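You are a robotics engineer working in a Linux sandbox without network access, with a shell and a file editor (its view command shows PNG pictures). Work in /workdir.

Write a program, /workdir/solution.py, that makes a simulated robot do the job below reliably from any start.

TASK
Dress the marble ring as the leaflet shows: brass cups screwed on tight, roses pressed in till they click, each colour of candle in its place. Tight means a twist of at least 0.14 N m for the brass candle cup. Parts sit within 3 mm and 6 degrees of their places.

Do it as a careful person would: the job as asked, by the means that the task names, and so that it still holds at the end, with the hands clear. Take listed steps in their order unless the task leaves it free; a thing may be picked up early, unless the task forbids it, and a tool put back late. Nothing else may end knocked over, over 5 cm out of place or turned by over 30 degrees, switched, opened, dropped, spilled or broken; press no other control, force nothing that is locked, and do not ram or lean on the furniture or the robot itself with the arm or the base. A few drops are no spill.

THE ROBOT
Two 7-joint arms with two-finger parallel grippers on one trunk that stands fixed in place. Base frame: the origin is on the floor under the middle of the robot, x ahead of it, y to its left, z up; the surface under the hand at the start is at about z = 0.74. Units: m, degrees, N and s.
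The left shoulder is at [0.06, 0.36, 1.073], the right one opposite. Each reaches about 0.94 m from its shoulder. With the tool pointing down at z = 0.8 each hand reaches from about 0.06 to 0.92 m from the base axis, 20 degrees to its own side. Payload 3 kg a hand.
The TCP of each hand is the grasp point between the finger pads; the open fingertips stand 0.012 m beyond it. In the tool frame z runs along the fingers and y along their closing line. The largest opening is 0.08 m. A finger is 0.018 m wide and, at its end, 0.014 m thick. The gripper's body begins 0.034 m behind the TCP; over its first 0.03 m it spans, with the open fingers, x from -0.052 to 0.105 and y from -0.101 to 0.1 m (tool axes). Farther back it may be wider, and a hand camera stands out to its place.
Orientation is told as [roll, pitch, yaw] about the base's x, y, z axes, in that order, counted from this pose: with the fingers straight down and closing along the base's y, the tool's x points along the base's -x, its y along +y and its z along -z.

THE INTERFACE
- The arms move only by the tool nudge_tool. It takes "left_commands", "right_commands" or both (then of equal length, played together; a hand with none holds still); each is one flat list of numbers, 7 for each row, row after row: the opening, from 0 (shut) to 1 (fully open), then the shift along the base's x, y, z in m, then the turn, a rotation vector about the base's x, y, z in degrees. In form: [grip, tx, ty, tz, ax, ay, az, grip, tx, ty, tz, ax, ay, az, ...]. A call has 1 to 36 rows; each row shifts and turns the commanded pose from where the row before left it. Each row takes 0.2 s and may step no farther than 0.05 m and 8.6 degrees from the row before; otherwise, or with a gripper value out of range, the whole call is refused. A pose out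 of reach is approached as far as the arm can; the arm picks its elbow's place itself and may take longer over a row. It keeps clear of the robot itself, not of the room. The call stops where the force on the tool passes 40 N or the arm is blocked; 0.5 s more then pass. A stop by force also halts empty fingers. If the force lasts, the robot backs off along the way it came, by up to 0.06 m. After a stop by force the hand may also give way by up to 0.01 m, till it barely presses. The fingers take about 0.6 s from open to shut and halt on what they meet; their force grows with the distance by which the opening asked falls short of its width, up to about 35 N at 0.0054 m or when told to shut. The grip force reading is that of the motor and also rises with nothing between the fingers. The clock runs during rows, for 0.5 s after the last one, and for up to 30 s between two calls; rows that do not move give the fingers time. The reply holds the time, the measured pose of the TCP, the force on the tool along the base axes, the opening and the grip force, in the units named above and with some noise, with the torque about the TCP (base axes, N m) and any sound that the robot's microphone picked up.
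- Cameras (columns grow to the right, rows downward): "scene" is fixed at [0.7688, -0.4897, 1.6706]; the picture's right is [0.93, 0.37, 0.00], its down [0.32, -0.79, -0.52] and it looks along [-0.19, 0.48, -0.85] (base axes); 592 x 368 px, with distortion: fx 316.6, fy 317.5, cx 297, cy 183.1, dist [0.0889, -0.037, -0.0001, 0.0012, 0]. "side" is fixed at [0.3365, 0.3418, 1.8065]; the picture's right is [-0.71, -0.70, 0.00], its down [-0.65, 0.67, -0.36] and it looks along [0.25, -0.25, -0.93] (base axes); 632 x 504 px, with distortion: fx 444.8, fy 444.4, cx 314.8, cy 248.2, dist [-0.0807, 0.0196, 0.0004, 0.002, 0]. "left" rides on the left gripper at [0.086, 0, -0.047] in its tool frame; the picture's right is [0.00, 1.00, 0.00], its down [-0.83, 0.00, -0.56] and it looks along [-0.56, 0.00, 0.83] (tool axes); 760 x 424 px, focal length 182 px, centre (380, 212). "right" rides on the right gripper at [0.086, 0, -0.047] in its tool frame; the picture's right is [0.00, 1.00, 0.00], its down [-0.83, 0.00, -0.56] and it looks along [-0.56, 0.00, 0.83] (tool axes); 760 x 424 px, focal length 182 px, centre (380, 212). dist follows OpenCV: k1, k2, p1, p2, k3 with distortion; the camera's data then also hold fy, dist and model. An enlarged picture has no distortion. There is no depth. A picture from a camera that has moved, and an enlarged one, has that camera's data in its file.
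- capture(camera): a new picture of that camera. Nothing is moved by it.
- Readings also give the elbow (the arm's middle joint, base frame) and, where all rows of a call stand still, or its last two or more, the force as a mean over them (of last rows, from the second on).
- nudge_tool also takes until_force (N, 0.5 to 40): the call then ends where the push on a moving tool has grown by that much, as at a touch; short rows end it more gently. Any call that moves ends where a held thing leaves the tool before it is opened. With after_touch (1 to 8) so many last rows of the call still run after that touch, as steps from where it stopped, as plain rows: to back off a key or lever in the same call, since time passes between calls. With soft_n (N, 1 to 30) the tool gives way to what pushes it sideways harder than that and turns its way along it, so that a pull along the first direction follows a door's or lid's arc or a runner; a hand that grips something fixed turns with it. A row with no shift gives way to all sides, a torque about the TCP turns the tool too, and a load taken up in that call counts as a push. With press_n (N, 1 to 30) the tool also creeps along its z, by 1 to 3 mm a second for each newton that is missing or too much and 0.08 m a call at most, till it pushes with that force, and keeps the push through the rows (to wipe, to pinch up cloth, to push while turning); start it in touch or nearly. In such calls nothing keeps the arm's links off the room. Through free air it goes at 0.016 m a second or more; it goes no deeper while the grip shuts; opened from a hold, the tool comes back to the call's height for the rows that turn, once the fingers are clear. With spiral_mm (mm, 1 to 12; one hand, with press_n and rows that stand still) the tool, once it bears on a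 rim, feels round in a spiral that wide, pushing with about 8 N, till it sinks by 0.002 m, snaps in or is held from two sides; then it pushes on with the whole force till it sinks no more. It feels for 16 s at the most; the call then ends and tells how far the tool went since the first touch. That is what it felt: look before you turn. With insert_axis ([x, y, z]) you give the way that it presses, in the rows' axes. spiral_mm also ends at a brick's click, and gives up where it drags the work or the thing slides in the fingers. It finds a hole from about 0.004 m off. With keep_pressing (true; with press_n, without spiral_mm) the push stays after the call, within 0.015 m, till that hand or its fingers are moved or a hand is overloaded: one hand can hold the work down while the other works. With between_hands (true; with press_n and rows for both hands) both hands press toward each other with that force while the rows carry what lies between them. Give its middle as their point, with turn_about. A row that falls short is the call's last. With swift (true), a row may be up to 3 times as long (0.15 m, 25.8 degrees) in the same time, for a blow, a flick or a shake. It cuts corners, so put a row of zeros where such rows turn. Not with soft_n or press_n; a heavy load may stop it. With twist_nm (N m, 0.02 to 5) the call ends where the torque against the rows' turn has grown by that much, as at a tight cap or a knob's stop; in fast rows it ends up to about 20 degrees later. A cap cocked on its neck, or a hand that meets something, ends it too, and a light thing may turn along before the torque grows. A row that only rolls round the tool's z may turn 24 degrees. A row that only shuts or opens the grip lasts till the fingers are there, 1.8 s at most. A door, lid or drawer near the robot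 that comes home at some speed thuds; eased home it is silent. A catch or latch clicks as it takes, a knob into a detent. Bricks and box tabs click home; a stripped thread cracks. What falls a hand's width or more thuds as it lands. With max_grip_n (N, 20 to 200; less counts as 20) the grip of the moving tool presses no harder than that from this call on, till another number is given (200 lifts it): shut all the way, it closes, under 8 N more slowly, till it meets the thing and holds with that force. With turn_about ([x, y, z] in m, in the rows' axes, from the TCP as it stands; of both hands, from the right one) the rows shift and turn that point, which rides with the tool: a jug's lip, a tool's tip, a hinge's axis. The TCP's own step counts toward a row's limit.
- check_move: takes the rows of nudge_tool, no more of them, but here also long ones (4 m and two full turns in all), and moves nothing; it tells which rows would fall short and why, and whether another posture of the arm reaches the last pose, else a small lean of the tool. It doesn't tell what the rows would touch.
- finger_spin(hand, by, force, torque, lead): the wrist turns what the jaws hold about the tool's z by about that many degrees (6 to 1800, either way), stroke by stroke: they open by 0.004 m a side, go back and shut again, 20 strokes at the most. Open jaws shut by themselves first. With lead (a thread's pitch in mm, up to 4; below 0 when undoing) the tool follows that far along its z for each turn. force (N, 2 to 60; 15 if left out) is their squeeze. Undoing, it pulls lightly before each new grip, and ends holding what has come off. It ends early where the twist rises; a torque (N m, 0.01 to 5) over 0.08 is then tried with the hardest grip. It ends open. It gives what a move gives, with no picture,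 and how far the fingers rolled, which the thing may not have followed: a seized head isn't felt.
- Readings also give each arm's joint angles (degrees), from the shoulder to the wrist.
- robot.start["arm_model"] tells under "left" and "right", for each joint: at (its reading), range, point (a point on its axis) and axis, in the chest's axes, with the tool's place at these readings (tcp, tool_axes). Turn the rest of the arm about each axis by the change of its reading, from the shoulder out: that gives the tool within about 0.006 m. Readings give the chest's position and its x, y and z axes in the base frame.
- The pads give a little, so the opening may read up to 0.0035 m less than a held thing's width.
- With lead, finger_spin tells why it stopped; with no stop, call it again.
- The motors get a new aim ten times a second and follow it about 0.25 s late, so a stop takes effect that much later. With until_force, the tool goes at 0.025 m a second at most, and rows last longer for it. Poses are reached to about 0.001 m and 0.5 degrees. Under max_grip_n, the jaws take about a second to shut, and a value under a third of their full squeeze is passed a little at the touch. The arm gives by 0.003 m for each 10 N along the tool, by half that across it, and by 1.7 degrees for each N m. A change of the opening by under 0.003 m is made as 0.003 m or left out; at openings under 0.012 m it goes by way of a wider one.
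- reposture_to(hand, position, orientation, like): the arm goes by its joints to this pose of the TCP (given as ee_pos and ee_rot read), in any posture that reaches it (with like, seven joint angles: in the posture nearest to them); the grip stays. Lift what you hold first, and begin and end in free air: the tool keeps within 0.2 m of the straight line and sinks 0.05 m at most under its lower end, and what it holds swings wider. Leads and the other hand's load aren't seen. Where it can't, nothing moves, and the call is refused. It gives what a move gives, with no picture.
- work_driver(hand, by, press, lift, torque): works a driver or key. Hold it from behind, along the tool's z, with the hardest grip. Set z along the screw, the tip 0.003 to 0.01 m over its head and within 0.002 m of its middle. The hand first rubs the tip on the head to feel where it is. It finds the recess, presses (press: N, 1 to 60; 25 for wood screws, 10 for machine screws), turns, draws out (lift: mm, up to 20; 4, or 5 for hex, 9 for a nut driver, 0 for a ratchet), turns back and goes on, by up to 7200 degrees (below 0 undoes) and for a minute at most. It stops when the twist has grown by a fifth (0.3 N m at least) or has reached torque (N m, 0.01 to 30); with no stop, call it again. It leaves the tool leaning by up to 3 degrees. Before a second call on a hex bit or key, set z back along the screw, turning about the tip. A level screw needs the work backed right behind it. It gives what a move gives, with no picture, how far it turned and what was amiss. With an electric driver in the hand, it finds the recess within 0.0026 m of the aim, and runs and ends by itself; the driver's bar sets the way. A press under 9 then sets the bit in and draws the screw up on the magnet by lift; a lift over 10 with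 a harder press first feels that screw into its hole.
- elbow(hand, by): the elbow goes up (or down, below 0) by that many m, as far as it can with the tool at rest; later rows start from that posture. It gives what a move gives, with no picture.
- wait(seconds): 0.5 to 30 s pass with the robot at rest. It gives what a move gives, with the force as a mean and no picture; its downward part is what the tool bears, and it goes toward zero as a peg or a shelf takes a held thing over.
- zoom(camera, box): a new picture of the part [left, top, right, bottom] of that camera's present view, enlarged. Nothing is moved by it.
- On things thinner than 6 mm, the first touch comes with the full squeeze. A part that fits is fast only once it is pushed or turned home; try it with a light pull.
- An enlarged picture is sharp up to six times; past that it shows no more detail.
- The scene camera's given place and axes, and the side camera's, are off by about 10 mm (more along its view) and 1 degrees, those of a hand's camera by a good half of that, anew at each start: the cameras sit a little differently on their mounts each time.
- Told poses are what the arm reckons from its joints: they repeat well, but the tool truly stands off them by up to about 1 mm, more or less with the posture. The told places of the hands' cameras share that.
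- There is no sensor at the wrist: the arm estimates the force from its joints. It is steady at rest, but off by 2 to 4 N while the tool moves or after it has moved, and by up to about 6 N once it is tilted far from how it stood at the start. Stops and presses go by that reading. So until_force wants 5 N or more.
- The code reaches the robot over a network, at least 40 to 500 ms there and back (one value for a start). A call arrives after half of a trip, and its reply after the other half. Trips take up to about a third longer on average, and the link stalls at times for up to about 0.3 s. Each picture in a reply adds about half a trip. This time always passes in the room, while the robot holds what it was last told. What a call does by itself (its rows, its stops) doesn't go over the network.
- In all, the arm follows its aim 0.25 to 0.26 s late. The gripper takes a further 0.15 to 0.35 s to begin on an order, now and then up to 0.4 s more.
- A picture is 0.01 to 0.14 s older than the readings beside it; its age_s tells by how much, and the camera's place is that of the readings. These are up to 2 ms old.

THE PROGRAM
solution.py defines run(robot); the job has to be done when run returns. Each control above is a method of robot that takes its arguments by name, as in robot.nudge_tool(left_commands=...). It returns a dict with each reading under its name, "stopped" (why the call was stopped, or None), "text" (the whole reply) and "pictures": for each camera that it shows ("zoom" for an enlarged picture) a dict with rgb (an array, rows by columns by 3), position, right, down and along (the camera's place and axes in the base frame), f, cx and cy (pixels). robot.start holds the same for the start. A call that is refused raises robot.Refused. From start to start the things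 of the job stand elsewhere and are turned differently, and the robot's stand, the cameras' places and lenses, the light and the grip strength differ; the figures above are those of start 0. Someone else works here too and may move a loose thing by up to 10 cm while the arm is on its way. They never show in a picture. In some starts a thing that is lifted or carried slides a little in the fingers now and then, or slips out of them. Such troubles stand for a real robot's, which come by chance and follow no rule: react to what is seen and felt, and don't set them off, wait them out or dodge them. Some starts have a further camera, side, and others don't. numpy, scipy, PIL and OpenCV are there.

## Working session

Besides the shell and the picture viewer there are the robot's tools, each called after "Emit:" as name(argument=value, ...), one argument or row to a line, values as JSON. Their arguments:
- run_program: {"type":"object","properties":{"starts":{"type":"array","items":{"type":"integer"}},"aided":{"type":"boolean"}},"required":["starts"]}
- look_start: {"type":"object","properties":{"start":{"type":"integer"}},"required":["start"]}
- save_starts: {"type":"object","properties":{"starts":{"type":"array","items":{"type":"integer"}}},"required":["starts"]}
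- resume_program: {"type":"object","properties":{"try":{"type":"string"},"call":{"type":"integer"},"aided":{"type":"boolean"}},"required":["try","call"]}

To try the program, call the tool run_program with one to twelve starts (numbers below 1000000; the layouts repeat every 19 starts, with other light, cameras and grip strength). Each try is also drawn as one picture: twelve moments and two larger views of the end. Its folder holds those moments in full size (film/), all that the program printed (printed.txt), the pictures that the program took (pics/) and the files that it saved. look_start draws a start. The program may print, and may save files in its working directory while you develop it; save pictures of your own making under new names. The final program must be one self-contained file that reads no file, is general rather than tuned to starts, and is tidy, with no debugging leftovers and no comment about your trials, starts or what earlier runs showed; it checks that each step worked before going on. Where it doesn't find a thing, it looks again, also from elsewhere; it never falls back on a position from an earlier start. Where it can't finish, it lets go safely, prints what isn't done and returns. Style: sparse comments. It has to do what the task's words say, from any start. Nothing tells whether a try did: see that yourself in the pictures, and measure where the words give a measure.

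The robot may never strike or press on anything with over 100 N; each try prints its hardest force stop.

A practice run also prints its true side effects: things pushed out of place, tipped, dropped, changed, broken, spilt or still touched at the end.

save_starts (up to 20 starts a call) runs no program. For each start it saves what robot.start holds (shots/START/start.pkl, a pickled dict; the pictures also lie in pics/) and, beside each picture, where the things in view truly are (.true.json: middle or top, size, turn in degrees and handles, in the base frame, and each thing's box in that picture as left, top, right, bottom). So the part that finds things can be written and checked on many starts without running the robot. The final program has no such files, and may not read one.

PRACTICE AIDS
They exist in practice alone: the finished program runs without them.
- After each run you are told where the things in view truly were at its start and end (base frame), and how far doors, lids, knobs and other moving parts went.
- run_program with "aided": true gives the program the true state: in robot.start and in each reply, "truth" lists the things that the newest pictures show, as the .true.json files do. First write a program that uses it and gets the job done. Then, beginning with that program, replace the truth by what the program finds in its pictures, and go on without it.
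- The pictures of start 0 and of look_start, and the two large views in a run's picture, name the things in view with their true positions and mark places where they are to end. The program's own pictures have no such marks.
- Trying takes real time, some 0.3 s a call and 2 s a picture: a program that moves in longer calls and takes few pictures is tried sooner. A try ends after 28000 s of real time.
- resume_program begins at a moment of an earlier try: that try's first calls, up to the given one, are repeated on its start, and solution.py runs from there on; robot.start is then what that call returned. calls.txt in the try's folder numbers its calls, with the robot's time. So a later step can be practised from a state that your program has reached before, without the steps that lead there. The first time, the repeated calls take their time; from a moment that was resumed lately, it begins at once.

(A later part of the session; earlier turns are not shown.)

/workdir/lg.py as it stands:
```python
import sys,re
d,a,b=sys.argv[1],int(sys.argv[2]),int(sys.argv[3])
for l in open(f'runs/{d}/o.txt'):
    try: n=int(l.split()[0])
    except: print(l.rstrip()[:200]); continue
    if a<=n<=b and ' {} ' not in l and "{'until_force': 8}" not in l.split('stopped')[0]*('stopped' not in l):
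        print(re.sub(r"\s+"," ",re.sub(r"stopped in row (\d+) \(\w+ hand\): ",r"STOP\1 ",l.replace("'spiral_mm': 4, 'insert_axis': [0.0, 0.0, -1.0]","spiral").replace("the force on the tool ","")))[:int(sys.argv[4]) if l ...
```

Emit:
run_program(
  starts=[100,101,102,103,104,105,106,107,108,109,110,111],
  aided=true,
)

```text
start 100: the program ran to its end; ended at 1261 s after 594 calls; force stops 0; side effects: none; picture: runs/025_start100/film.png
truly, at the start (base frame, m): red dinner candle middle [0.549, -0.277, 0.776], turned 86.0 degrees; yellow dinner candle middle [0.651, -0.117, 0.796], turned -96.0 degrees; green dinner candle middle [0.635, -0.285, 0.806], turned -96.0 degrees; purple dinner candle middle [0.646, -0.173, 0.816], turned -96.0 degrees; brass candle cup middle [0.727, 0.236, 0.755], turned -121.0 degrees; brass candle cup middle [0.417, 0.287, 0.755], turned -172.0 degrees; brass candle cup middle [0.681, -0.052, 0.755], turned -110.0 degrees; brass candle cup middle [0.72, -0.175, 0.755], turned -139.0 degrees; pink wax rose middle [0.41, 0.178, 0.757], turned 143.0 degrees; pink wax rose middle [0.506, 0.324, 0.757], turned -75.0 degrees; pink wax rose middle [0.589, 0.502, 0.757], turned 88.0 degrees; pink wax rose middle [0.765, 0.475, 0.757], turned 121.0 degrees; rose rack middle [0.63, 0.35, 0.75], turned -90.0 degrees; candle block middle [0.643, -0.201, 0.757], turned -96.0 degrees; yellow wax cake wedge middle [0.525, -0.415, 0.763], turned 110.0 degrees; marble ring middle [0.584, 0.09, 0.756], turned -90.0 degrees
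truly, at the end (base frame, m): red dinner candle middle [0.528, 0.141, 0.813], turned 132.0 degrees; yellow dinner candle middle [0.639, 0.139, 0.823], turned -64.0 degrees; green dinner candle middle [0.636, 0.028, 0.833], turned -124.0 degrees; purple dinner candle middle [0.526, 0.031, 0.843], turned -143.0 degrees; brass candle cup middle [0.638, 0.139, 0.779], turned -123.0 degrees; brass candle cup middle [0.525, 0.031, 0.779], turned -172.0 degrees; brass candle cup middle [0.528, 0.141, 0.779], turned 15.0 degrees; brass candle cup middle [0.636, 0.029, 0.779], turned 85.0 degrees; pink wax rose middle [0.504, 0.087, 0.769], turned -121.0 degrees; pink wax rose middle [0.58, 0.007, 0.769], turned -71.0 degrees; pink wax rose middle [0.583, 0.163, 0.769], turned 112.0 degrees; pink wax rose middle [0.66, 0.083, 0.769], turned 27.0 degrees; pink wax cake wedge middle [0.52, -0.515, 0.763], turned 80.0 degrees; teal cake stand middle [0.57, -0.67, 0.758], turned -90.0 degrees; yellow wax cake wedge middle [0.525, -0.415, 0.763], turned 110.0 degrees; brown wax cake wedge middle [0.625, -0.51, 0.763], turned 60.0 degrees
Setback: the left hand was stopped on its way: stopped in row 3 (left hand): the held thing left the tool; the commanded pose is now the measured one.
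The ring is dressed.

start 101: the program ran to its end; ended at 1070 s after 526 calls; force stops 0; side effects: none; picture: runs/025_start101/film.png
truly, at the start (base frame, m): red dinner candle middle [0.47, -0.21, 0.776], turned 98.0 degrees; yellow dinner candle middle [0.644, -0.257, 0.796], turned -98.0 degrees; green dinner candle middle [0.62, -0.423, 0.806], turned -98.0 degrees; purple dinner candle middle [0.636, -0.312, 0.816], turned -98.0 degrees; brass candle cup middle [0.759, 0.132, 0.755], turned 36.0 degrees; brass candle cup middle [0.42, 0.097, 0.755], turned 93.0 degrees; brass candle cup middle [0.437, -0.399, 0.755], turned 22.0 degrees; brass candle cup middle [0.51, -0.323, 0.755], turned 121.0 degrees; pink wax rose middle [0.52, 0.326, 0.757], turned -5.0 degrees; pink wax rose middle [0.787, 0.251, 0.757], turned 126.0 degrees; pink wax rose middle [0.706, 0.17, 0.757], turned 96.0 degrees; pink wax rose middle [0.513, 0.126, 0.757], turned 104.0 degrees; marble ring middle [0.584, -0.06, 0.756], turned -90.0 degrees; cream centre candle middle [0.625, -0.56, 0.785], turned -90.0 degrees; yellow wax cake wedge middle [0.525, -0.565, 0.763], turned 110.0 degrees; candle block middle [0.632, -0.34, 0.757], turned -98.0 degrees
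truly, at the end (base frame, m): red dinner candle middle [0.529, -0.003, 0.813], turned 101.0 degrees; yellow dinner candle middle [0.639, -0.007, 0.823], turned -62.0 degrees; green dinner candle middle [0.636, -0.116, 0.833], turned -124.0 degrees; purple dinner candle middle [0.526, -0.113, 0.843], turned -145.0 degrees; brass candle cup middle [0.639, -0.006, 0.779], turned 44.0 degrees; brass candle cup middle [0.529, -0.004, 0.779], turned 96.0 degrees; brass candle cup middle [0.526, -0.114, 0.779], turned 21.0 degrees; brass candle cup middle [0.636, -0.117, 0.779], turned 136.0 degrees; pink wax rose middle [0.505, -0.058, 0.769], turned -93.0 degrees; pink wax rose middle [0.661, -0.062, 0.769], turned 27.0 degrees; pink wax rose middle [0.585, 0.018, 0.769], turned 89.0 degrees; pink wax rose middle [0.581, -0.138, 0.769], turned 105.0 degrees; yellow wax cake wedge middle [0.525, -0.565, 0.763], turned 110.0 degrees; pink wax cake wedge middle [0.52, -0.665, 0.763], turned 80.0 degrees; cream centre candle middle [0.625, -0.56, 0.785], turned -90.0 degrees; brown wax cake wedge middle [0.625, -0.66, 0.763], turned 60.0 degrees
The ring is dressed.

start 102: the program ran to its end; ended at 1259 s after 549 calls; force stops 0; side effects: none; picture: runs/025_start102/film.png
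truly, at the start (base frame, m): red dinner candle middle [0.685, -0.302, 0.776], turned -44.0 degrees; yellow dinner candle middle [0.563, -0.222, 0.796], turned -72.0 degrees; green dinner candle middle [0.616, -0.381, 0.806], turned -72.0 degrees; purple dinner candle middle [0.581, -0.275, 0.816], turned -72.0 degrees; brass candle cup middle [0.721, 0.225, 0.755], turned -177.0 degrees; brass candle cup middle [0.734, 0.391, 0.755], turned 141.0 degrees; brass candle cup middle [0.431, -0.295, 0.755], turned 24.0 degrees; brass candle cup middle [0.739, -0.426, 0.755], turned 163.0 degrees; pink wax rose middle [0.349, 0.168, 0.757], turned 20.0 degrees; pink wax rose middle [0.656, 0.348, 0.757], turned 162.0 degrees; pink wax rose middle [0.338, 0.084, 0.757], turned 27.0 degrees; pink wax rose middle [0.688, -0.217, 0.757], turned -78.0 degrees; marble ring middle [0.584, -0.06, 0.756], turned -90.0 degrees; candle block middle [0.59, -0.302, 0.757], turned -72.0 degrees; cream centre candle middle [0.625, -0.56, 0.785], turned -90.0 degrees; rose rack middle [0.63, 0.2, 0.75], turned -90.0 degrees
truly, at the end (base frame, m): red dinner candle middle [0.531, -0.004, 0.813], turned -63.0 degrees; yellow dinner candle middle [0.64, -0.006, 0.823], turned -91.0 degrees; green dinner candle middle [0.638, -0.117, 0.833], turned -62.0 degrees; purple dinner candle middle [0.527, -0.114, 0.843], turned -38.0 degrees; brass candle cup middle [0.53, -0.004, 0.779], turned -163.0 degrees; brass candle cup middle [0.64, -0.007, 0.779], turned 140.0 degrees; brass candle cup middle [0.637, -0.117, 0.779], turned 20.0 degrees; brass candle cup middle [0.527, -0.114, 0.779], turned 40.0 degrees; pink wax rose middle [0.506, -0.059, 0.769], turned 132.0 degrees; pink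 wax rose middle [0.586, 0.017, 0.769], turned 114.0 degrees; pink wax rose middle [0.582, -0.139, 0.769], turned 12.0 degrees; pink wax rose middle [0.662, -0.063, 0.769], turned -53.0 degrees; yellow wax cake wedge middle [0.525, -0.565, 0.763], turned 110.0 degrees; pink wax cake wedge middle [0.52, -0.665, 0.763], turned 80.0 degrees; cream centre candle middle [0.625, -0.56, 0.785], turned -90.0 degrees; brown wax cake wedge middle [0.625, -0.66, 0.763], turned 60.0 degrees
The ring is dressed.

start 103: the program ran to its end; ended at 812 s after 374 calls; force stops 8, the hardest at 55 N; side effects: cr ring tipped; cr cup0 is still touched; picture: runs/025_start103/film.png
truly, at the start (base frame, m): red dinner candle middle [0.513, -0.141, 0.776], turned 8.0 degrees; yellow dinner candle middle [0.632, -0.118, 0.796], turned -91.0 degrees; green dinner candle middle [0.63, -0.286, 0.806], turned -91.0 degrees; purple dinner candle middle [0.632, -0.174, 0.816], turned -91.0 degrees; brass candle cup middle [0.414, -0.097, 0.755], turned -38.0 degrees; brass candle cup middle [0.449, 0.242, 0.755], turned 138.0 degrees; brass candle cup middle [0.762, -0.209, 0.755], turned 108.0 degrees; brass candle cup middle [0.442, -0.176, 0.755], turned 106.0 degrees; pink wax rose middle [0.527, 0.36, 0.757], turned 88.0 degrees; pink wax rose middle [0.708, 0.215, 0.757], turned 30.0 degrees; pink wax rose middle [0.457, 0.363, 0.757], turned -34.0 degrees; pink wax rose middle [0.388, 0.113, 0.757], turned 128.0 degrees; marble ring middle [0.584, 0.04, 0.756], turned -90.0 degrees; rose rack middle [0.63, 0.3, 0.75], turned -90.0 degrees; candle block middle [0.631, -0.202, 0.757], turned -91.0 degrees; cream centre candle middle [0.625, -0.46, 0.785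], turned -90.0 degrees
truly, at the end (base frame, m): red dinner candle middle [0.575, -0.117, 0.751], turned 153.0 degrees; yellow dinner candle middle [0.632, -0.118, 0.796], turned -91.0 degrees; green dinner candle middle [0.63, -0.286, 0.806], turned -91.0 degrees; purple dinner candle middle [0.632, -0.174, 0.816], turned -91.0 degrees; brass candle cup middle [0.404, 0.6, 1.072], turned -81.0 degrees; brass candle cup middle [0.425, 0.591, 0.918], turned 95.0 degrees; brass candle cup middle [0.762, -0.209, 0.755], turned 108.0 degrees; brass candle cup middle [0.48, -0.219, 0.755], turned 73.0 degrees; pink wax rose middle [0.527, 0.36, 0.757], turned 88.0 degrees; pink wax rose middle [0.708, 0.215, 0.757], turned 30.0 degrees; pink wax rose middle [0.457, 0.363, 0.757], turned -34.0 degrees; pink wax rose middle [0.388, 0.113, 0.757], turned 128.0 degrees; marble ring middle [0.391, 0.598, 0.996], turned -93.0 degrees; pink wax cake wedge middle [0.52, -0.565, 0.763], turned 80.0 degrees; yellow wax cake wedge middle [0.525, -0.465, 0.763], turned 110.0 degrees; teal cake stand middle [0.57, -0.72, 0.758], turned -90.0 degrees
Setback: the cup does not screw home.
Setback: the left hand was stopped on its way: stopped in row 1 (left hand): the held thing left the tool; the commanded pose is now the measured one.
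Setback: the ring is not seen.
Setback: the left hand was stopped on its way: stopped in row 9 (left hand): the force on the tool passed its limit at 40 N (the readings are from aft
Setback: the left hand was stopped on its way: stopped in row 5 (left hand): the force on the tool passed its limit at 44 N (the readings are from aft
Setback: the left hand was stopped on its way: stopped in row 4 (left hand): the force on the tool passed its limit at 55 N (the readings are from aft
Setback: the left hand was stopped on its way: stopped in row 4 (left hand): the force on the tool passed its limit at 49 N (the readings are from aft
Setback: the left hand was stopped on its way: stopped in row 5 (left hand): the force on the tool passed its limit at 49 N (the readings are from aft
Setback: the left hand was stopped on its way: stopped in row 6 (left hand): the force on the tool passed its limit at 46 N (the readings are from aft
Setback: the left hand was stopped on its way: stopped in row 6 (left hand): the force on the tool passed its limit at 49 N (the readings are from aft
Setback: the left hand was stopped on its way: stopped in row 6 (left hand): the force on the tool passed its limit at 44 N (the readings are from aft
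Not done: 3 x cup.
Not done: 4 x rose.
Not done: 1 x purple candle.
Not done: 1 x green candle.
Not done: 1 x yellow candle.
Not done: 1 x red candle.

start 104: the program ran to its end; ended at 1036 s after 519 calls; force stops 0; side effects: none; picture: runs/025_start104/film.png
truly, at the start (base frame, m): red dinner candle middle [0.492, 0.114, 0.776], turned 53.0 degrees; yellow dinner candle middle [0.512, -0.092, 0.796], turned -60.0 degrees; green dinner candle middle [0.596, -0.237, 0.806], turned -60.0 degrees; purple dinner candle middle [0.54, -0.14, 0.816], turned -60.0 degrees; brass candle cup middle [0.497, 0.406, 0.755], turned -3.0 degrees; brass candle cup middle [0.578, 0.366, 0.755], turned -157.0 degrees; brass candle cup middle [0.675, -0.252, 0.755], turned -132.0 degrees; brass candle cup middle [0.583, -0.317, 0.755], turned -166.0 degrees; pink wax rose middle [0.761, 0.491, 0.757], turned 41.0 degrees; pink wax rose middle [0.612, 0.246, 0.757], turned -155.0 degrees; pink wax rose middle [0.526, 0.264, 0.757], turned 57.0 degrees; pink wax rose middle [0.782, 0.224, 0.757], turned 55.0 degrees; candle block middle [0.554, -0.165, 0.757], turned -60.0 degrees; marble ring middle [0.634, 0.09, 0.756], turned -90.0 degrees; yellow wax cake wedge middle [0.575, -0.415, 0.763], turned 110.0 degrees; rose rack middle [0.68, 0.35, 0.75], turned -90.0 degrees
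truly, at the end (base frame, m): red dinner candle middle [0.577, 0.143, 0.813], turned 55.0 degrees; yellow dinner candle middle [0.686, 0.143, 0.823], turned -94.0 degrees; green dinner candle middle [0.686, 0.033, 0.833], turned -56.0 degrees; purple dinner candle middle [0.576, 0.033, 0.843], turned -37.0 degrees; brass candle cup middle [0.687, 0.143, 0.779], turned 0.0 degrees; brass candle cup middle [0.577, 0.143, 0.779], turned -158.0 degrees; brass candle cup middle [0.686, 0.033, 0.779], turned 89.0 degrees; brass candle cup middle [0.576, 0.033, 0.779], turned -98.0 degrees; pink wax rose middle [0.632, 0.166, 0.769], turned 32.0 degrees; pink wax rose middle [0.631, 0.01, 0.769], turned 170.0 degrees; pink wax rose middle [0.71, 0.088, 0.769], turned -39.0 degrees; pink wax rose middle [0.554, 0.088, 0.769], turned 22.0 degrees; pink wax cake wedge middle [0.57, -0.515, 0.763], turned 80.0 degrees; teal cake stand middle [0.62, -0.67, 0.758], turned -90.0 degrees; yellow wax cake wedge middle [0.575, -0.415, 0.763], turned 110.0 degrees; brown wax cake wedge middle [0.675, -0.51, 0.763], turned 60.0 degrees
The ring is dressed.

start 105: the program ran to its end; ended at 1077 s after 540 calls; force stops 1, the hardest at 40 N; side effects: none; picture: runs/025_start105/film.png
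truly, at the start (base frame, m): red dinner candle middle [0.491, -0.435, 0.776], turned 18.0 degrees; yellow dinner candle middle [0.619, -0.338, 0.796], turned -93.0 degrees; green dinner candle middle [0.61, -0.506, 0.806], turned -93.0 degrees; purple dinner candle middle [0.616, -0.394, 0.816], turned -93.0 degrees; brass candle cup middle [0.529, 0.234, 0.755], turned 14.0 degrees; brass candle cup middle [0.446, 0.309, 0.755], turned 74.0 degrees; brass candle cup middle [0.434, -0.003, 0.755], turned 140.0 degrees; brass candle cup middle [0.446, -0.348, 0.755], turned -75.0 degrees; pink wax rose middle [0.535, 0.091, 0.757], turned 152.0 degrees; pink wax rose middle [0.765, 0.164, 0.757], turned 89.0 degrees; pink wax rose middle [0.699, 0.091, 0.757], turned -127.0 degrees; pink wax rose middle [0.476, 0.166, 0.757], turned 13.0 degrees; rose rack middle [0.63, 0.15, 0.75], turned -90.0 degrees; candle block middle [0.614, -0.422, 0.757], turned -93.0 degrees; marble ring middle [0.584, -0.11, 0.756], turned -90.0 degrees; leaflet middle [0.85, -0.16, 0.873], turned -91.0 degrees
truly, at the end (base frame, m): red dinner candle middle [0.535, -0.059, 0.813], turned 20.0 degrees; yellow dinner candle middle [0.646, -0.059, 0.823], turned -129.0 degrees; green dinner candle middle [0.646, -0.169, 0.833], turned -125.0 degrees; purple dinner candle middle [0.536, -0.169, 0.843], turned -137.0 degrees; brass candle cup middle [0.645, -0.059, 0.779], turned 15.0 degrees; brass candle cup middle [0.535, -0.059, 0.779], turned 72.0 degrees; brass candle cup middle [0.646, -0.169, 0.779], turned 143.0 degrees; brass candle cup middle [0.535, -0.17, 0.779], turned -57.0 degrees; pink wax rose middle [0.668, -0.114, 0.769], turned -89.0 degrees; pink wax rose middle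 [0.512, -0.115, 0.769], turned 43.0 degrees; pink wax rose middle [0.59, -0.036, 0.769], turned -136.0 degrees; pink wax rose middle [0.59, -0.192, 0.769], turned 19.0 degrees; yellow wax cake wedge middle [0.525, -0.615, 0.763], turned 110.0 degrees; pink wax cake wedge middle [0.52, -0.715, 0.763], turned 80.0 degrees; cream centre candle middle [0.625, -0.61, 0.785], turned -90.0 degrees; brown wax cake wedge middle [0.625, -0.71, 0.763], turned 60.0 degrees
The ring is dressed.

start 106: the program ran to its end; ended at 1319 s after 529 calls; force stops 0; side effects: none; picture: runs/025_start106/film.png
truly, at the start (base frame, m): red dinner candle middle [0.694, -0.41, 0.776], turned 7.0 degrees; yellow dinner candle middle [0.621, -0.235, 0.796], turned -113.0 degrees; green dinner candle middle [0.555, -0.39, 0.806], turned -113.0 degrees; purple dinner candle middle [0.599, -0.287, 0.816], turned -113.0 degrees; brass candle cup middle [0.524, 0.085, 0.755], turned -130.0 degrees; brass candle cup middle [0.694, 0.145, 0.755], turned 57.0 degrees; brass candle cup middle [0.341, -0.284, 0.755], turned 79.0 degrees; brass candle cup middle [0.464, -0.218, 0.755], turned 16.0 degrees; pink wax rose middle [0.384, 0.077, 0.757], turned 150.0 degrees; pink wax rose middle [0.494, 0.288, 0.757], turned -95.0 degrees; pink wax rose middle [0.493, 0.173, 0.757], turned 149.0 degrees; pink wax rose middle [0.709, 0.254, 0.757], turned -164.0 degrees; candle block middle [0.588, -0.312, 0.757], turned -113.0 degrees; yellow wax cake wedge middle [0.525, -0.565, 0.763], turned 110.0 degrees; cream centre candle middle [0.625, -0.56, 0.785], turned -90.0 degrees; marble ring middle [0.584, -0.06, 0.756], turned -90.0 degrees
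truly, at the end (base frame, m): red dinner candle middle [0.523, -0.006, 0.813], turned 9.0 degrees; yellow dinner candle middle [0.633, -0.005, 0.823], turned -103.0 degrees; green dinner candle middle [0.633, -0.115, 0.833], turned -127.0 degrees; purple dinner candle middle [0.522, -0.115, 0.843], turned -143.0 degrees; brass candle cup middle [0.633, -0.116, 0.779], turned -64.0 degrees; brass candle cup middle [0.523, -0.005, 0.779], turned 74.0 degrees; brass candle cup middle [0.633, -0.005, 0.779], turned 111.0 degrees; brass candle cup middle [0.522, -0.116, 0.779], turned 19.0 degrees; pink wax rose middle [0.578, -0.139, 0.769], turned -39.0 degrees; pink wax rose middle [0.656, -0.061, 0.769], turned 174.0 degrees; pink wax rose middle [0.5, -0.06, 0.769], turned 64.0 degrees; pink wax rose middle [0.578, 0.017, 0.769], turned -175.0 degrees; yellow wax cake wedge middle [0.525, -0.565, 0.763], turned 110.0 degrees; pink wax cake wedge middle [0.52, -0.665, 0.763], turned 80.0 degrees; cream centre candle middle [0.625, -0.56, 0.785], turned -90.0 degrees; brown wax cake wedge middle [0.625, -0.66, 0.763], turned 60.0 degrees
The ring is dressed.

start 107: the program ran to its end; ended at 1201 s after 590 calls; force stops 0; side effects: none; picture: runs/025_start107/film.png
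truly, at the start (base frame, m): red dinner candle middle [0.707, -0.22, 0.776], turned 33.0 degrees; yellow dinner candle middle [0.612, -0.24, 0.796], turned -82.0 degrees; green dinner candle middle [0.636, -0.406, 0.806], turned -82.0 degrees; purple dinner candle middle [0.62, -0.295, 0.816], turned -82.0 degrees; brass candle cup middle [0.621, 0.275, 0.755], turned 4.0 degrees; brass candle cup middle [0.441, 0.263, 0.755], turned 175.0 degrees; brass candle cup middle [0.432, -0.07, 0.755], turned 152.0 degrees; brass candle cup middle [0.756, -0.432, 0.755], turned -36.0 degrees; pink wax rose middle [0.448, 0.118, 0.757], turned -13.0 degrees; pink wax rose middle [0.766, 0.12, 0.757], turned -83.0 degrees; pink wax rose middle [0.609, 0.21, 0.757], turned 101.0 degrees; pink wax rose middle [0.437, 0.201, 0.757], turned 110.0 degrees; rose rack middle [0.68, 0.2, 0.75], turned -90.0 degrees; candle block middle [0.624, -0.323, 0.757], turned -82.0 degrees; yellow wax cake wedge middle [0.575, -0.565, 0.763], turned 110.0 degrees; cream centre candle middle [0.675, -0.56, 0.785], turned -90.0 degrees
truly, at the end (base frame, m): red dinner candle middle [0.579, -0.005, 0.813], turned 96.0 degrees; yellow dinner candle middle [0.689, -0.011, 0.823], turned -34.0 degrees; green dinner candle middle [0.684, -0.12, 0.833], turned -56.0 degrees; purple dinner candle middle [0.574, -0.116, 0.843], turned -38.0 degrees; brass candle cup middle [0.689, -0.011, 0.779], turned 36.0 degrees; brass candle cup middle [0.579, -0.006, 0.779], turned 117.0 degrees; brass candle cup middle [0.573, -0.116, 0.779], turned 142.0 degrees; brass candle cup middle [0.684, -0.121, 0.779], turned -57.0 degrees; pink wax rose middle [0.627, -0.141, 0.769], turned 7.0 degrees;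 pink wax rose middle [0.553, -0.06, 0.769], turned 166.0 degrees; pink wax rose middle [0.635, 0.015, 0.769], turned -74.0 degrees; pink wax rose middle [0.709, -0.067, 0.769], turned -158.0 degrees; yellow wax cake wedge middle [0.575, -0.565, 0.763], turned 110.0 degrees; pink wax cake wedge middle [0.57, -0.665, 0.763], turned 80.0 degrees; cream centre candle middle [0.675, -0.56, 0.785], turned -90.0 degrees; brown wax cake wedge middle [0.675, -0.66, 0.763], turned 60.0 degrees
Setback: the cup is not where it was.
The ring is dressed.

start 108: the program ran to its end; ended at 1088 s after 535 calls; force stops 0; side effects: none; picture: runs/025_start108/film.png
truly, at the start (base frame, m): red dinner candle middle [0.53, -0.399, 0.776], turned 35.0 degrees; yellow dinner candle middle [0.657, -0.246, 0.796], turned -92.0 degrees; green dinner candle middle [0.652, -0.414, 0.806], turned -92.0 degrees; purple dinner candle middle [0.655, -0.302, 0.816], turned -92.0 degrees; brass candle cup middle [0.503, 0.137, 0.755], turned 5.0 degrees; brass candle cup middle [0.386, 0.084, 0.755], turned -134.0 degrees; brass candle cup middle [0.736, -0.213, 0.755], turned 153.0 degrees; brass candle cup middle [0.459, -0.3, 0.755], turned 93.0 degrees; pink wax rose middle [0.662, 0.356, 0.757], turned 20.0 degrees; pink wax rose middle [0.437, -0.006, 0.757], turned -52.0 degrees; pink wax rose middle [0.561, 0.116, 0.757], turned 47.0 degrees; pink wax rose middle [0.623, 0.089, 0.757], turned -167.0 degrees; marble ring middle [0.634, -0.06, 0.756], turned -90.0 degrees; yellow wax cake wedge middle [0.575, -0.565, 0.763], turned 110.0 degrees; rose rack middle [0.68, 0.2, 0.75], turned -90.0 degrees; candle block middle [0.654, -0.33, 0.757], turned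 -92.0 degrees
truly, at the end (base frame, m): red dinner candle middle [0.576, -0.009, 0.813], turned 34.0 degrees; yellow dinner candle middle [0.687, -0.01, 0.823], turned -72.0 degrees; green dinner candle middle [0.685, -0.12, 0.833], turned -120.0 degrees; purple dinner candle middle [0.575, -0.118, 0.843], turned -137.0 degrees; brass candle cup middle [0.576, -0.008, 0.779], turned 6.0 degrees; brass candle cup middle [0.686, -0.01, 0.779], turned -135.0 degrees; brass candle cup middle [0.684, -0.121, 0.779], turned -8.0 degrees; brass candle cup middle [0.574, -0.119, 0.779], turned 96.0 degrees; pink wax rose middle [0.552, -0.063, 0.769], turned 0.0 degrees; pink wax rose middle [0.708, -0.066, 0.769], turned 72.0 degrees; pink wax rose middle [0.631, 0.013, 0.769], turned 37.0 degrees; pink wax rose middle [0.629, -0.143, 0.769], turned -49.0 degrees; yellow wax cake wedge middle [0.575, -0.565, 0.763], turned 110.0 degrees; pink wax cake wedge middle [0.57, -0.665, 0.763], turned 80.0 degrees; cream centre candle middle [0.675, -0.56, 0.785], turned -90.0 degrees; brown wax cake wedge middle [0.675, -0.66, 0.763], turned 60.0 degrees
The ring is dressed.

start 109: the program ran to its end; ended at 1346 s after 674 calls; force stops 0; side effects: none; picture: runs/025_start109/film.png
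truly, at the start (base frame, m): red dinner candle middle [0.611, -0.317, 0.776], turned 88.0 degrees; yellow dinner candle middle [0.69, -0.298, 0.796], turned -91.0 degrees; green dinner candle middle [0.686, -0.466, 0.806], turned -91.0 degrees; purple dinner candle middle [0.689, -0.354, 0.816], turned -91.0 degrees; brass candle cup middle [0.51, 0.098, 0.755], turned 159.0 degrees; brass candle cup middle [0.748, 0.085, 0.755], turned 98.0 degrees; brass candle cup middle [0.605, -0.265, 0.755], turned 25.0 degrees; brass candle cup middle [0.496, -0.347, 0.755], turned -180.0 degrees; pink wax rose middle [0.568, 0.092, 0.757], turned 177.0 degrees; pink wax rose middle [0.773, 0.188, 0.757], turned -59.0 degrees; pink wax rose middle [0.589, 0.039, 0.757], turned 53.0 degrees; pink wax rose middle [0.481, 0.012, 0.757], turned -141.0 degrees; rose rack middle [0.68, 0.15, 0.75], turned -90.0 degrees; candle block middle [0.688, -0.382, 0.757], turned -91.0 degrees; yellow wax cake wedge middle [0.575, -0.615, 0.763], turned 110.0 degrees; cream centre candle middle [0.675, -0.61, 0.785], turned -90.0 degrees
truly, at the end (base frame, m): red dinner candle middle [0.578, -0.061, 0.813], turned 53.0 degrees; yellow dinner candle middle [0.689, -0.06, 0.823], turned -97.0 degrees; green dinner candle middle [0.69, -0.171, 0.833], turned -121.0 degrees; purple dinner candle middle [0.579, -0.171, 0.843], turned -137.0 degrees; brass candle cup middle [0.578, -0.061, 0.779], turned 160.0 degrees; brass candle cup middle [0.688, -0.061, 0.779], turned 102.0 degrees; brass candle cup middle [0.689, -0.171, 0.779], turned -66.0 degrees; brass candle cup middle [0.579, -0.172, 0.779], turned -179.0 degrees; pink wax rose middle [0.634, -0.194, 0.769], turned -148.0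 degrees; pink wax rose middle [0.633, -0.038, 0.769], turned -65.0 degrees; pink wax rose middle [0.711, -0.116, 0.769], turned -174.0 degrees; pink wax rose middle [0.555, -0.117, 0.769], turned -56.0 degrees; yellow wax cake wedge middle [0.575, -0.615, 0.763], turned 110.0 degrees; pink wax cake wedge middle [0.57, -0.715, 0.763], turned 80.0 degrees; cream centre candle middle [0.675, -0.61, 0.785], turned -90.0 degrees; brown wax cake wedge middle [0.675, -0.71, 0.763], turned 60.0 degrees
Setback: the rose is not where it was.
The ring is dressed.

start 110: the program ran to its end; ended at 1427 s after 649 calls; force stops 1, the hardest at 40 N; side effects: none; picture: runs/025_start110/film.png
truly, at the start (base frame, m): red dinner candle middle [0.676, -0.193, 0.776], turned -43.0 degrees; yellow dinner candle middle [0.73, -0.136, 0.796], turned -90.0 degrees; green dinner candle middle [0.73, -0.304, 0.806], turned -90.0 degrees; purple dinner candle middle [0.73, -0.192, 0.816], turned -90.0 degrees; brass candle cup middle [0.444, 0.21, 0.755], turned -81.0 degrees; brass candle cup middle [0.798, 0.183, 0.755], turned -108.0 degrees; brass candle cup middle [0.51, 0.13, 0.755], turned -69.0 degrees; brass candle cup middle [0.888, -0.237, 0.755], turned 163.0 degrees; pink wax rose middle [0.796, 0.277, 0.757], turned -10.0 degrees; pink wax rose middle [0.564, 0.326, 0.757], turned 4.0 degrees; pink wax rose middle [0.562, 0.243, 0.757], turned -61.0 degrees; pink wax rose middle [0.666, 0.207, 0.757], turned -38.0 degrees; rose rack middle [0.73, 0.3, 0.75], turned -90.0 degrees; candle block middle [0.73, -0.22, 0.757], turned -90.0 degrees; yellow wax cake wedge middle [0.625, -0.465, 0.763], turned 110.0 degrees; marble ring middle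 [0.684, 0.04, 0.756], turned -90.0 degrees
truly, at the end (base frame, m): red dinner candle middle [0.631, 0.1, 0.813], turned 80.0 degrees; yellow dinner candle middle [0.742, 0.099, 0.823], turned -74.0 degrees; green dinner candle middle [0.74, -0.012, 0.833], turned -123.0 degrees; purple dinner candle middle [0.631, -0.011, 0.843], turned -137.0 degrees; brass candle cup middle [0.632, 0.099, 0.779], turned -80.0 degrees; brass candle cup middle [0.631, -0.011, 0.779], turned -113.0 degrees; brass candle cup middle [0.742, 0.098, 0.779], turned -69.0 degrees; brass candle cup middle [0.741, -0.012, 0.779], turned -178.0 degrees; pink wax rose middle [0.764, 0.043, 0.769], turned -104.0 degrees; pink wax rose middle [0.687, 0.121, 0.769], turned -4.0 degrees; pink wax rose middle [0.686, -0.035, 0.769], turned -150.0 degrees; pink wax rose middle [0.608, 0.044, 0.769], turned -124.0 degrees; pink wax cake wedge middle [0.62, -0.565, 0.763], turned 80.0 degrees; yellow wax cake wedge middle [0.625, -0.465, 0.763], turned 110.0 degrees; teal cake stand middle [0.67, -0.72, 0.758], turned -90.0 degrees; brown wax cake wedge middle [0.725, -0.56, 0.763], turned 60.0 degrees
Setback: the rose is not where it was.
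Setback: the rose was lost over the ring.
The ring is dressed.

start 111: the program ran to its end; ended at 1368 s after 583 calls; force stops 0; side effects: none; picture: runs/025_start111/film.png
truly, at the start (base frame, m): red dinner candle middle [0.805, -0.318, 0.776], turned 110.0 degrees; yellow dinner candle middle [0.703, -0.169, 0.796], turned -96.0 degrees; green dinner candle middle [0.685, -0.336, 0.806], turned -96.0 degrees; purple dinner candle middle [0.697, -0.225, 0.816], turned -96.0 degrees; brass candle cup middle [0.577, 0.353, 0.755], turned -108.0 degrees; brass candle cup middle [0.662, 0.326, 0.755], turned 139.0 degrees; brass candle cup middle [0.801, -0.177, 0.755], turned -176.0 degrees; brass candle cup middle [0.573, -0.156, 0.755], turned -13.0 degrees; pink wax rose middle [0.585, 0.136, 0.757], turned 8.0 degrees; pink wax rose middle [0.775, 0.421, 0.757], turned 70.0 degrees; pink wax rose middle [0.597, 0.252, 0.757], turned -49.0 degrees; pink wax rose middle [0.525, 0.131, 0.757], turned -33.0 degrees; rose rack middle [0.73, 0.25, 0.75], turned -90.0 degrees; candle block middle [0.694, -0.253, 0.757], turned -96.0 degrees; marble ring middle [0.684, -0.01, 0.756], turned -90.0 degrees; yellow wax cake wedge middle [0.625, -0.515, 0.763], turned 110.0 degrees
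truly, at the end (base frame, m): red dinner candle middle [0.626, 0.041, 0.813], turned 147.0 degrees; yellow dinner candle middle [0.737, 0.039, 0.823], turned -132.0 degrees; green dinner candle middle [0.733, -0.072, 0.833], turned -126.0 degrees; purple dinner candle middle [0.624, -0.069, 0.843], turned -140.0 degrees; brass candle cup middle [0.737, 0.038, 0.779], turned -104.0 degrees; brass candle cup middle [0.626, 0.041, 0.779], turned 136.0 degrees; brass candle cup middle [0.734, -0.072, 0.779], turned -123.0 degrees; brass candle cup middle [0.624, -0.069, 0.779], turned -15.0 degrees; pink wax rose middle [0.678, -0.094, 0.769], turned 163.0 degrees; pink wax rose middle [0.682, 0.062, 0.769], turned 64.0 degrees; pink wax rose middle [0.602, -0.014, 0.769], turned -133.0 degrees; pink wax rose middle [0.758, -0.017, 0.769], turned 69.0 degrees; pink wax cake wedge middle [0.62, -0.615, 0.763], turned 80.0 degrees; yellow wax cake wedge middle [0.625, -0.515, 0.763], turned 110.0 degrees; teal cake stand middle [0.67, -0.77, 0.758], turned -90.0 degrees; cream centre candle middle [0.725, -0.51, 0.785], turned -90.0 degrees
The ring is dressed.
```

```bash
cd /workdir; n=$(grep "does not screw" runs/025_start103/o.txt | head -1 | awk '{print $1}'); python lg.py 025_start103 $((n-48)) $((n+110)) 190 | grep -v "TRUTH.*\(cake\|cream\)" | head -90
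```

```text
176 477 TRUTH brass candle cup [0.652, 0.099, 0.779] 0 138.0 
176 477 TRUTH marble ring [0.588, 0.046, 0.756] 0 -93.0 
176 477 finge l {'by': 150.4, 'torque': 0.2} [524.7, -27.7, 789.5] [-0.2, -0.7, -120.7] F [-0.5, -0.9, 0.6] o 0.0458 85.0 it turns too hard, or the strokes slip, at about 0.16 N m 
177 479 TRUTH brass candle cup [0.639, 0.09, 0.779] 0 127.0 
177 479 TRUTH marble ring [0.566, 0.052, 0.756] 0 -104.0 
178 483 finge l {'by': 150.4, 'torque': 0.2} [529.3, -26.2, 791.7] [0.1, -0.6, 1.1] F [-0.1, 0.0, 1.2] o 0.0 0.0 the jaws are shut, and hold nothing 
179 485 finge l {'by': 149.4, 'torque': 0.2} [529.3, -26.2, 791.7] [0.1, -0.6, 1.1] F [0.0, 0.0, 1.2] o 0.0 0.0 the jaws are shut, and hold nothing 
180 488 finge l {'by': 149.4, 'torque': 0.2} [529.3, -26.2, 791.7] [0.1, -0.6, 1.1] F [0.0, 0.0, 1.2] o 0.0 0.0 the jaws are shut, and hold nothing 
181 490 finge l {'by': 149.4, 'torque': 0.2} [529.3, -26.2, 791.7] [0.1, -0.6, 1.1] F [-0.1, 0.0, 1.2] o 0.0 0.0 the jaws are shut, and hold nothing 
182 492 finge l {'by': 149.4, 'torque': 0.2} [529.3, -26.2, 791.7] [0.1, -0.6, 1.1] F [0.1, -0.1, 1.2] o 0.0 0.0 the jaws are shut, and hold nothing 
183 494 finge l {'by': 149.4, 'torque': 0.2} [529.3, -26.2, 791.7] [0.1, -0.6, 1.1] F [-0.1, -0.2, 1.3] o 0.0 0.0 the jaws are shut, and hold nothing 
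184 496 finge l {'by': 149.4, 'torque': 0.2} [529.3, -26.2, 791.7] [0.1, -0.6, 1.1] F [0.0, 0.0, 1.1] o 0.0 0.0 the jaws are shut, and hold nothing 
185 499 finge l {'by': 149.4, 'torque': 0.2} [529.3, -26.2, 791.7] [0.1, -0.6, 1.1] F [-0.1, -0.2, 1.3] o 0.0 0.0 the jaws are shut, and hold nothing 
186 501 finge l {'by': 149.4, 'torque': 0.2} [529.3, -26.2, 791.7] [0.1, -0.6, 1.1] F [-0.2, -0.1, 1.3] o 0.0 0.0 the jaws are shut, and hold nothing 
187 503 finge l {'by': 149.4, 'torque': 0.2} [529.3, -26.2, 791.7] [0.1, -0.6, 1.1] F [0.1, -0.1, 1.2] o 0.0 0.0 the jaws are shut, and hold nothing 
188 505 finge l {'by': 149.4, 'torque': 0.2} [529.3, -26.2, 791.7] [0.1, -0.6, 1.1] F [0.0, -0.1, 1.1] o 0.0 0.0 the jaws are shut, and hold nothing 
189 507 finge l {'by': 149.4, 'torque': 0.2} [529.3, -26.2, 791.7] [0.1, -0.6, 1.1] F [0.0, 0.0, 1.3] o 0.0 0.0 the jaws are shut, and hold nothing 
190 510 finge l {'by': 149.4, 'torque': 0.2} [529.3, -26.2, 791.7] [0.1, -0.6, 1.1] F [-0.1, -0.1, 1.2] o 0.0 0.0 the jaws are shut, and hold nothing 
191 512 finge l {'by': 149.4, 'torque': 0.2} [529.3, -26.2, 791.7] [0.1, -0.6, 1.1] F [0.0, -0.2, 1.3] o 0.0 0.0 the jaws are shut, and hold nothing 
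192 514 finge l {'by': 149.4, 'torque': 0.2} [529.3, -26.2, 791.7] [0.1, -0.6, 1.1] F [0.0, 0.1, 1.2] o 0.0 0.0 the jaws are shut, and hold nothing 
193 516 finge l {'by': 149.4, 'torque': 0.2} [529.3, -26.2, 791.7] [0.1, -0.6, 1.1] F [-0.1, 0.0, 1.1] o 0.0 0.0 the jaws are shut, and hold nothing 
194 518 finge l {'by': 149.4, 'torque': 0.2} [529.3, -26.2, 791.7] [0.1, -0.6, 1.1] F [0.0, 0.0, 1.2] o 0.0 0.0 the jaws are shut, and hold nothing 
195 521 finge l {'by': 149.4, 'torque': 0.2} [529.3, -26.2, 791.7] [0.1, -0.6, 1.1] F [0.0, -0.1, 1.2] o 0.0 0.0 the jaws are shut, and hold nothing 
196 523 finge l {'by': 149.4, 'torque': 0.2} [529.3, -26.2, 791.7] [0.1, -0.6, 1.1] F [0.1, -0.1, 1.2] o 0.0 0.0 the jaws are shut, and hold nothing 
197 525 finge l {'by': 149.4, 'torque': 0.2} [529.3, -26.2, 791.7] [0.1, -0.6, 1.1] F [0.0, -0.2, 1.2] o 0.0 0.0 the jaws are shut, and hold nothing 
198 527 finge l {'by': 149.4, 'torque': 0.2} [529.3, -26.2, 791.7] [0.1, -0.6, 1.1] F [-0.1, 0.0, 1.2] o 0.0 0.0 the jaws are shut, and hold nothing 
199 530 finge l {'by': 149.4, 'torque': 0.2} [529.3, -26.2, 791.7] [0.1, -0.6, 1.1] F [0.0, -0.1, 1.1] o 0.0 0.0 the jaws are shut, and hold nothing 
200 532 finge l {'by': 149.4, 'torque': 0.2} [529.3, -26.2, 791.7] [0.1, -0.6, 1.1] F [-0.1, -0.1, 1.4] o 0.0 0.0 the jaws are shut, and hold nothing 
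201 534 finge l {'by': 149.4, 'torque': 0.2} [529.3, -26.2, 791.7] [0.1, -0.6, 1.1] F [0.1, -0.1, 1.2] o 0.0 0.0 the jaws are shut, and hold nothing 
202 536 finge l {'by': 149.4, 'torque': 0.2} [529.3, -26.2, 791.7] [0.1, -0.6, 1.1] F [-0.2, -0.2, 1.2] o 0.0 0.0 the jaws are shut, and hold nothing 
203 538 finge l {'by': 149.4, 'torque': 0.2} [529.3, -26.2, 791.7] [0.1, -0.6, 1.1] F [-0.1, -0.1, 1.2] o 0.0 0.0 the jaws are shut, and hold nothing 
204 541 finge l {'by': 149.4, 'torque': 0.2} [529.3, -26.2, 791.7] [0.1, -0.6, 1.1] F [-0.1, -0.1, 1.4] o 0.0 0.0 the jaws are shut, and hold nothing 
205 543 finge l {'by': 149.4, 'torque': 0.2} [529.3, -26.2, 791.7] [0.1, -0.6, 1.1] F [-0.2, -0.1, 1.2] o 0.0 0.0 the jaws are shut, and hold nothing 
206 545 finge l {'by': 149.4, 'torque': 0.2} [529.3, -26.2, 791.7] [0.1, -0.6, 1.1] F [-0.1, -0.2, 1.1] o 0.0 0.0 the jaws are shut, and hold nothing 
207 547 finge l {'by': 149.4, 'torque': 0.2} [529.3, -26.2, 791.7] [0.1, -0.6, 1.1] F [-0.2, -0.1, 1.2] o 0.0 0.0 the jaws are shut, and hold nothing 
208 550 finge l {'by': 149.4, 'torque': 0.2} [529.3, -26.2, 791.7] [0.1, -0.6, 1.1] F [0.0, -0.1, 1.2] o 0.0 0.0 the jaws are shut, and hold nothing 
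209 552 finge l {'by': 149.4, 'torque': 0.2} [529.3, -26.2, 791.7] [0.1, -0.6, 1.1] F [0.0, -0.1, 1.3] o 0.0 0.0 the jaws are shut, and hold nothing 
210 554 finge l {'by': 149.4, 'torque': 0.2} [529.3, -26.2, 791.7] [0.1, -0.6, 1.1] F [-0.1, -0.2, 1.2] o 0.0 0.0 the jaws are shut, and hold nothing 
211 556 finge l {'by': 149.4, 'torque': 0.2} [529.3, -26.2, 791.7] [0.1, -0.6, 1.1] F [0.0, -0.1, 1.4] o 0.0 0.0 the jaws are shut, and hold nothing 
212 558 finge l {'by': 149.4, 'torque': 0.2} [529.3, -26.2, 791.7] [0.1, -0.6, 1.1] F [0.0, -0.3, 1.2] o 0.0 0.0 the jaws are shut, and hold nothing 
213 561 finge l {'by': 149.4, 'torque': 0.2} [529.3, -26.2, 791.7] [0.1, -0.6, 1.1] F [-0.2, 0.0, 1.3] o 0.0 0.0 the jaws are shut, and hold nothing 
214 563 finge l {'by': 149.4, 'torque': 0.2} [529.3, -26.2, 791.7] [0.1, -0.6, 1.1] F [0.0, -0.2, 1.2] o 0.0 0.0 the jaws are shut, and hold nothing 
216 566 screw TROUBLE the cup does not screw home 
216 566 PRINT Setback: the cup does not screw home. 
220 575 fit cup q 0.83 moved [1.9, -2.5, 0.0] tilt 0.0 ('err', [-0.4, -0.3, -0.2], 0) 
220 575 find_ring_again ([571.5, 50.1, 763.8], np.float64(165.5)) 
256 642 NOTE any cup q 0.90 guess [505.0, 11.0, 755.0] tilt 0 fit tilt 0 to 0 ('err', [0.5, 0.1, -1.0], 0) 
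256 642 take_survey [('cup', [443.0, -177.0, 740.0], 0), ('cup', [762.0, -209.0, 740.0], 0), ('cup', [505.0, 11.0, 763.0], 0), ('yell', [633.0, -118.0, 750.0], 0), ('rose', [388.0, 113.0, 74
256 642 plan ('left c0.0 [505.0, 11.0, 783.0] yaw 2 lean 0 span 0', 'cup', 7, 'slack 0') 
258 649 hover left c0.0 [505.0, 11.0, 783.0] yaw 2 lean 0 span 0 
259 649 fit cup q 0.94 moved [0.3, -0.3, 0.0] tilt 0.0 ('err', [0.7, -0.2, -1.0], 0) 
261 653 fit cup q 0.97 moved [0.1, 0.0, 0.0] tilt 0.0 ('err', [0.8, -0.2, -1.0], 0) 
263 655 fit cup q 1.00 moved [-0.3, -0.1, 0.0] tilt 0.0 ('err', [0.5, -0.3, -1.0], 0) 
265 658 TRUTH marble ring [0.564, 0.052, 0.765] 5 -104.0 
265 658 pick ([-0.0, 0.0, 20.0], 0.0298) 
267 660 TRUTH brass candle cup [0.674, 0.12, 0.785] 18 97.0 
267 660 TRUTH marble ring [0.589, 0.123, 0.788] 18 -133.0 
267 660 TRUTH rose rack [0.645, 0.321, 0.75] 0 -83.0 
268 661 hover left c0.0 [532.0, 117.0, 787.0] yaw -2 lean -0 span 0 
269 661 fit stud q 0.00 moved [0.0, -0.0, 0.0] tilt 0.0 
269 661 aim (7, None) 
270 663 TRUTH brass candle cup [0.577, 0.068, 0.884] 69 92.0 
270 663 TRUTH marble ring [0.525, 0.072, 0.952] 69 -110.0 
274 667 TRUTH brass candle cup [0.48, 0.22, 0.882] 67 93.0 
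274 667 TRUTH marble ring [0.426, 0.223, 0.949] 67 -110.0 
276 669 TRUTH brass candle cup [0.483, -0.094, 0.874] 66 91.0 
276 669 TRUTH marble ring [0.429, -0.084, 0.94] 66 -115.0 
277 669 TRUTH brass candle cup [0.39, -0.075, 0.914] 57 -43.0 
277 669 TRUTH brass candle cup [0.474, -0.088, 0.783] 57 89.0 
277 669 TRUTH brass candle cup [0.445, -0.194, 0.755] 0 101.0 
277 669 TRUTH marble ring [0.41, -0.076, 0.84] 57 -124.0 
278 670 TRUTH brass candle cup [0.269, -0.07, 0.779] 0 -27.0 
278 670 TRUTH brass candle cup [0.424, -0.085, 0.779] 0 90.0 
278 670 TRUTH marble ring [0.343, -0.073, 0.756] 0 -141.0 
278 670 find_ring_again TROUBLE the left hand was stopped on its way: STOP1 the held thing left the tool; the commanded pose is now the measured one 
278 670 insert TROUBLE the left hand was stopped on its way: STOP1 the held thing left the tool; the commanded pose is now the measured one 
278 670 PRINT Setback: the left hand was stopped on its way: STOP1 the held thing left the tool; the commanded pose is now the measured one. 
287 679 fit cup q 0.87 moved [3.7, 2.5, 0.0] tilt 0.0 ('err', [0.6, -0.2, -0.2], 0) 
287 679 find_ring_again ([347.1, -77.7, 763.8], np.float64(129.6)) 
321 736 NOTE any cup q 0.99 guess [446.0, -194.0, 755.0] tilt 0 fit tilt 0 to 0 ('err', [-0.4, -0.7, -0.3], 0) 
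```

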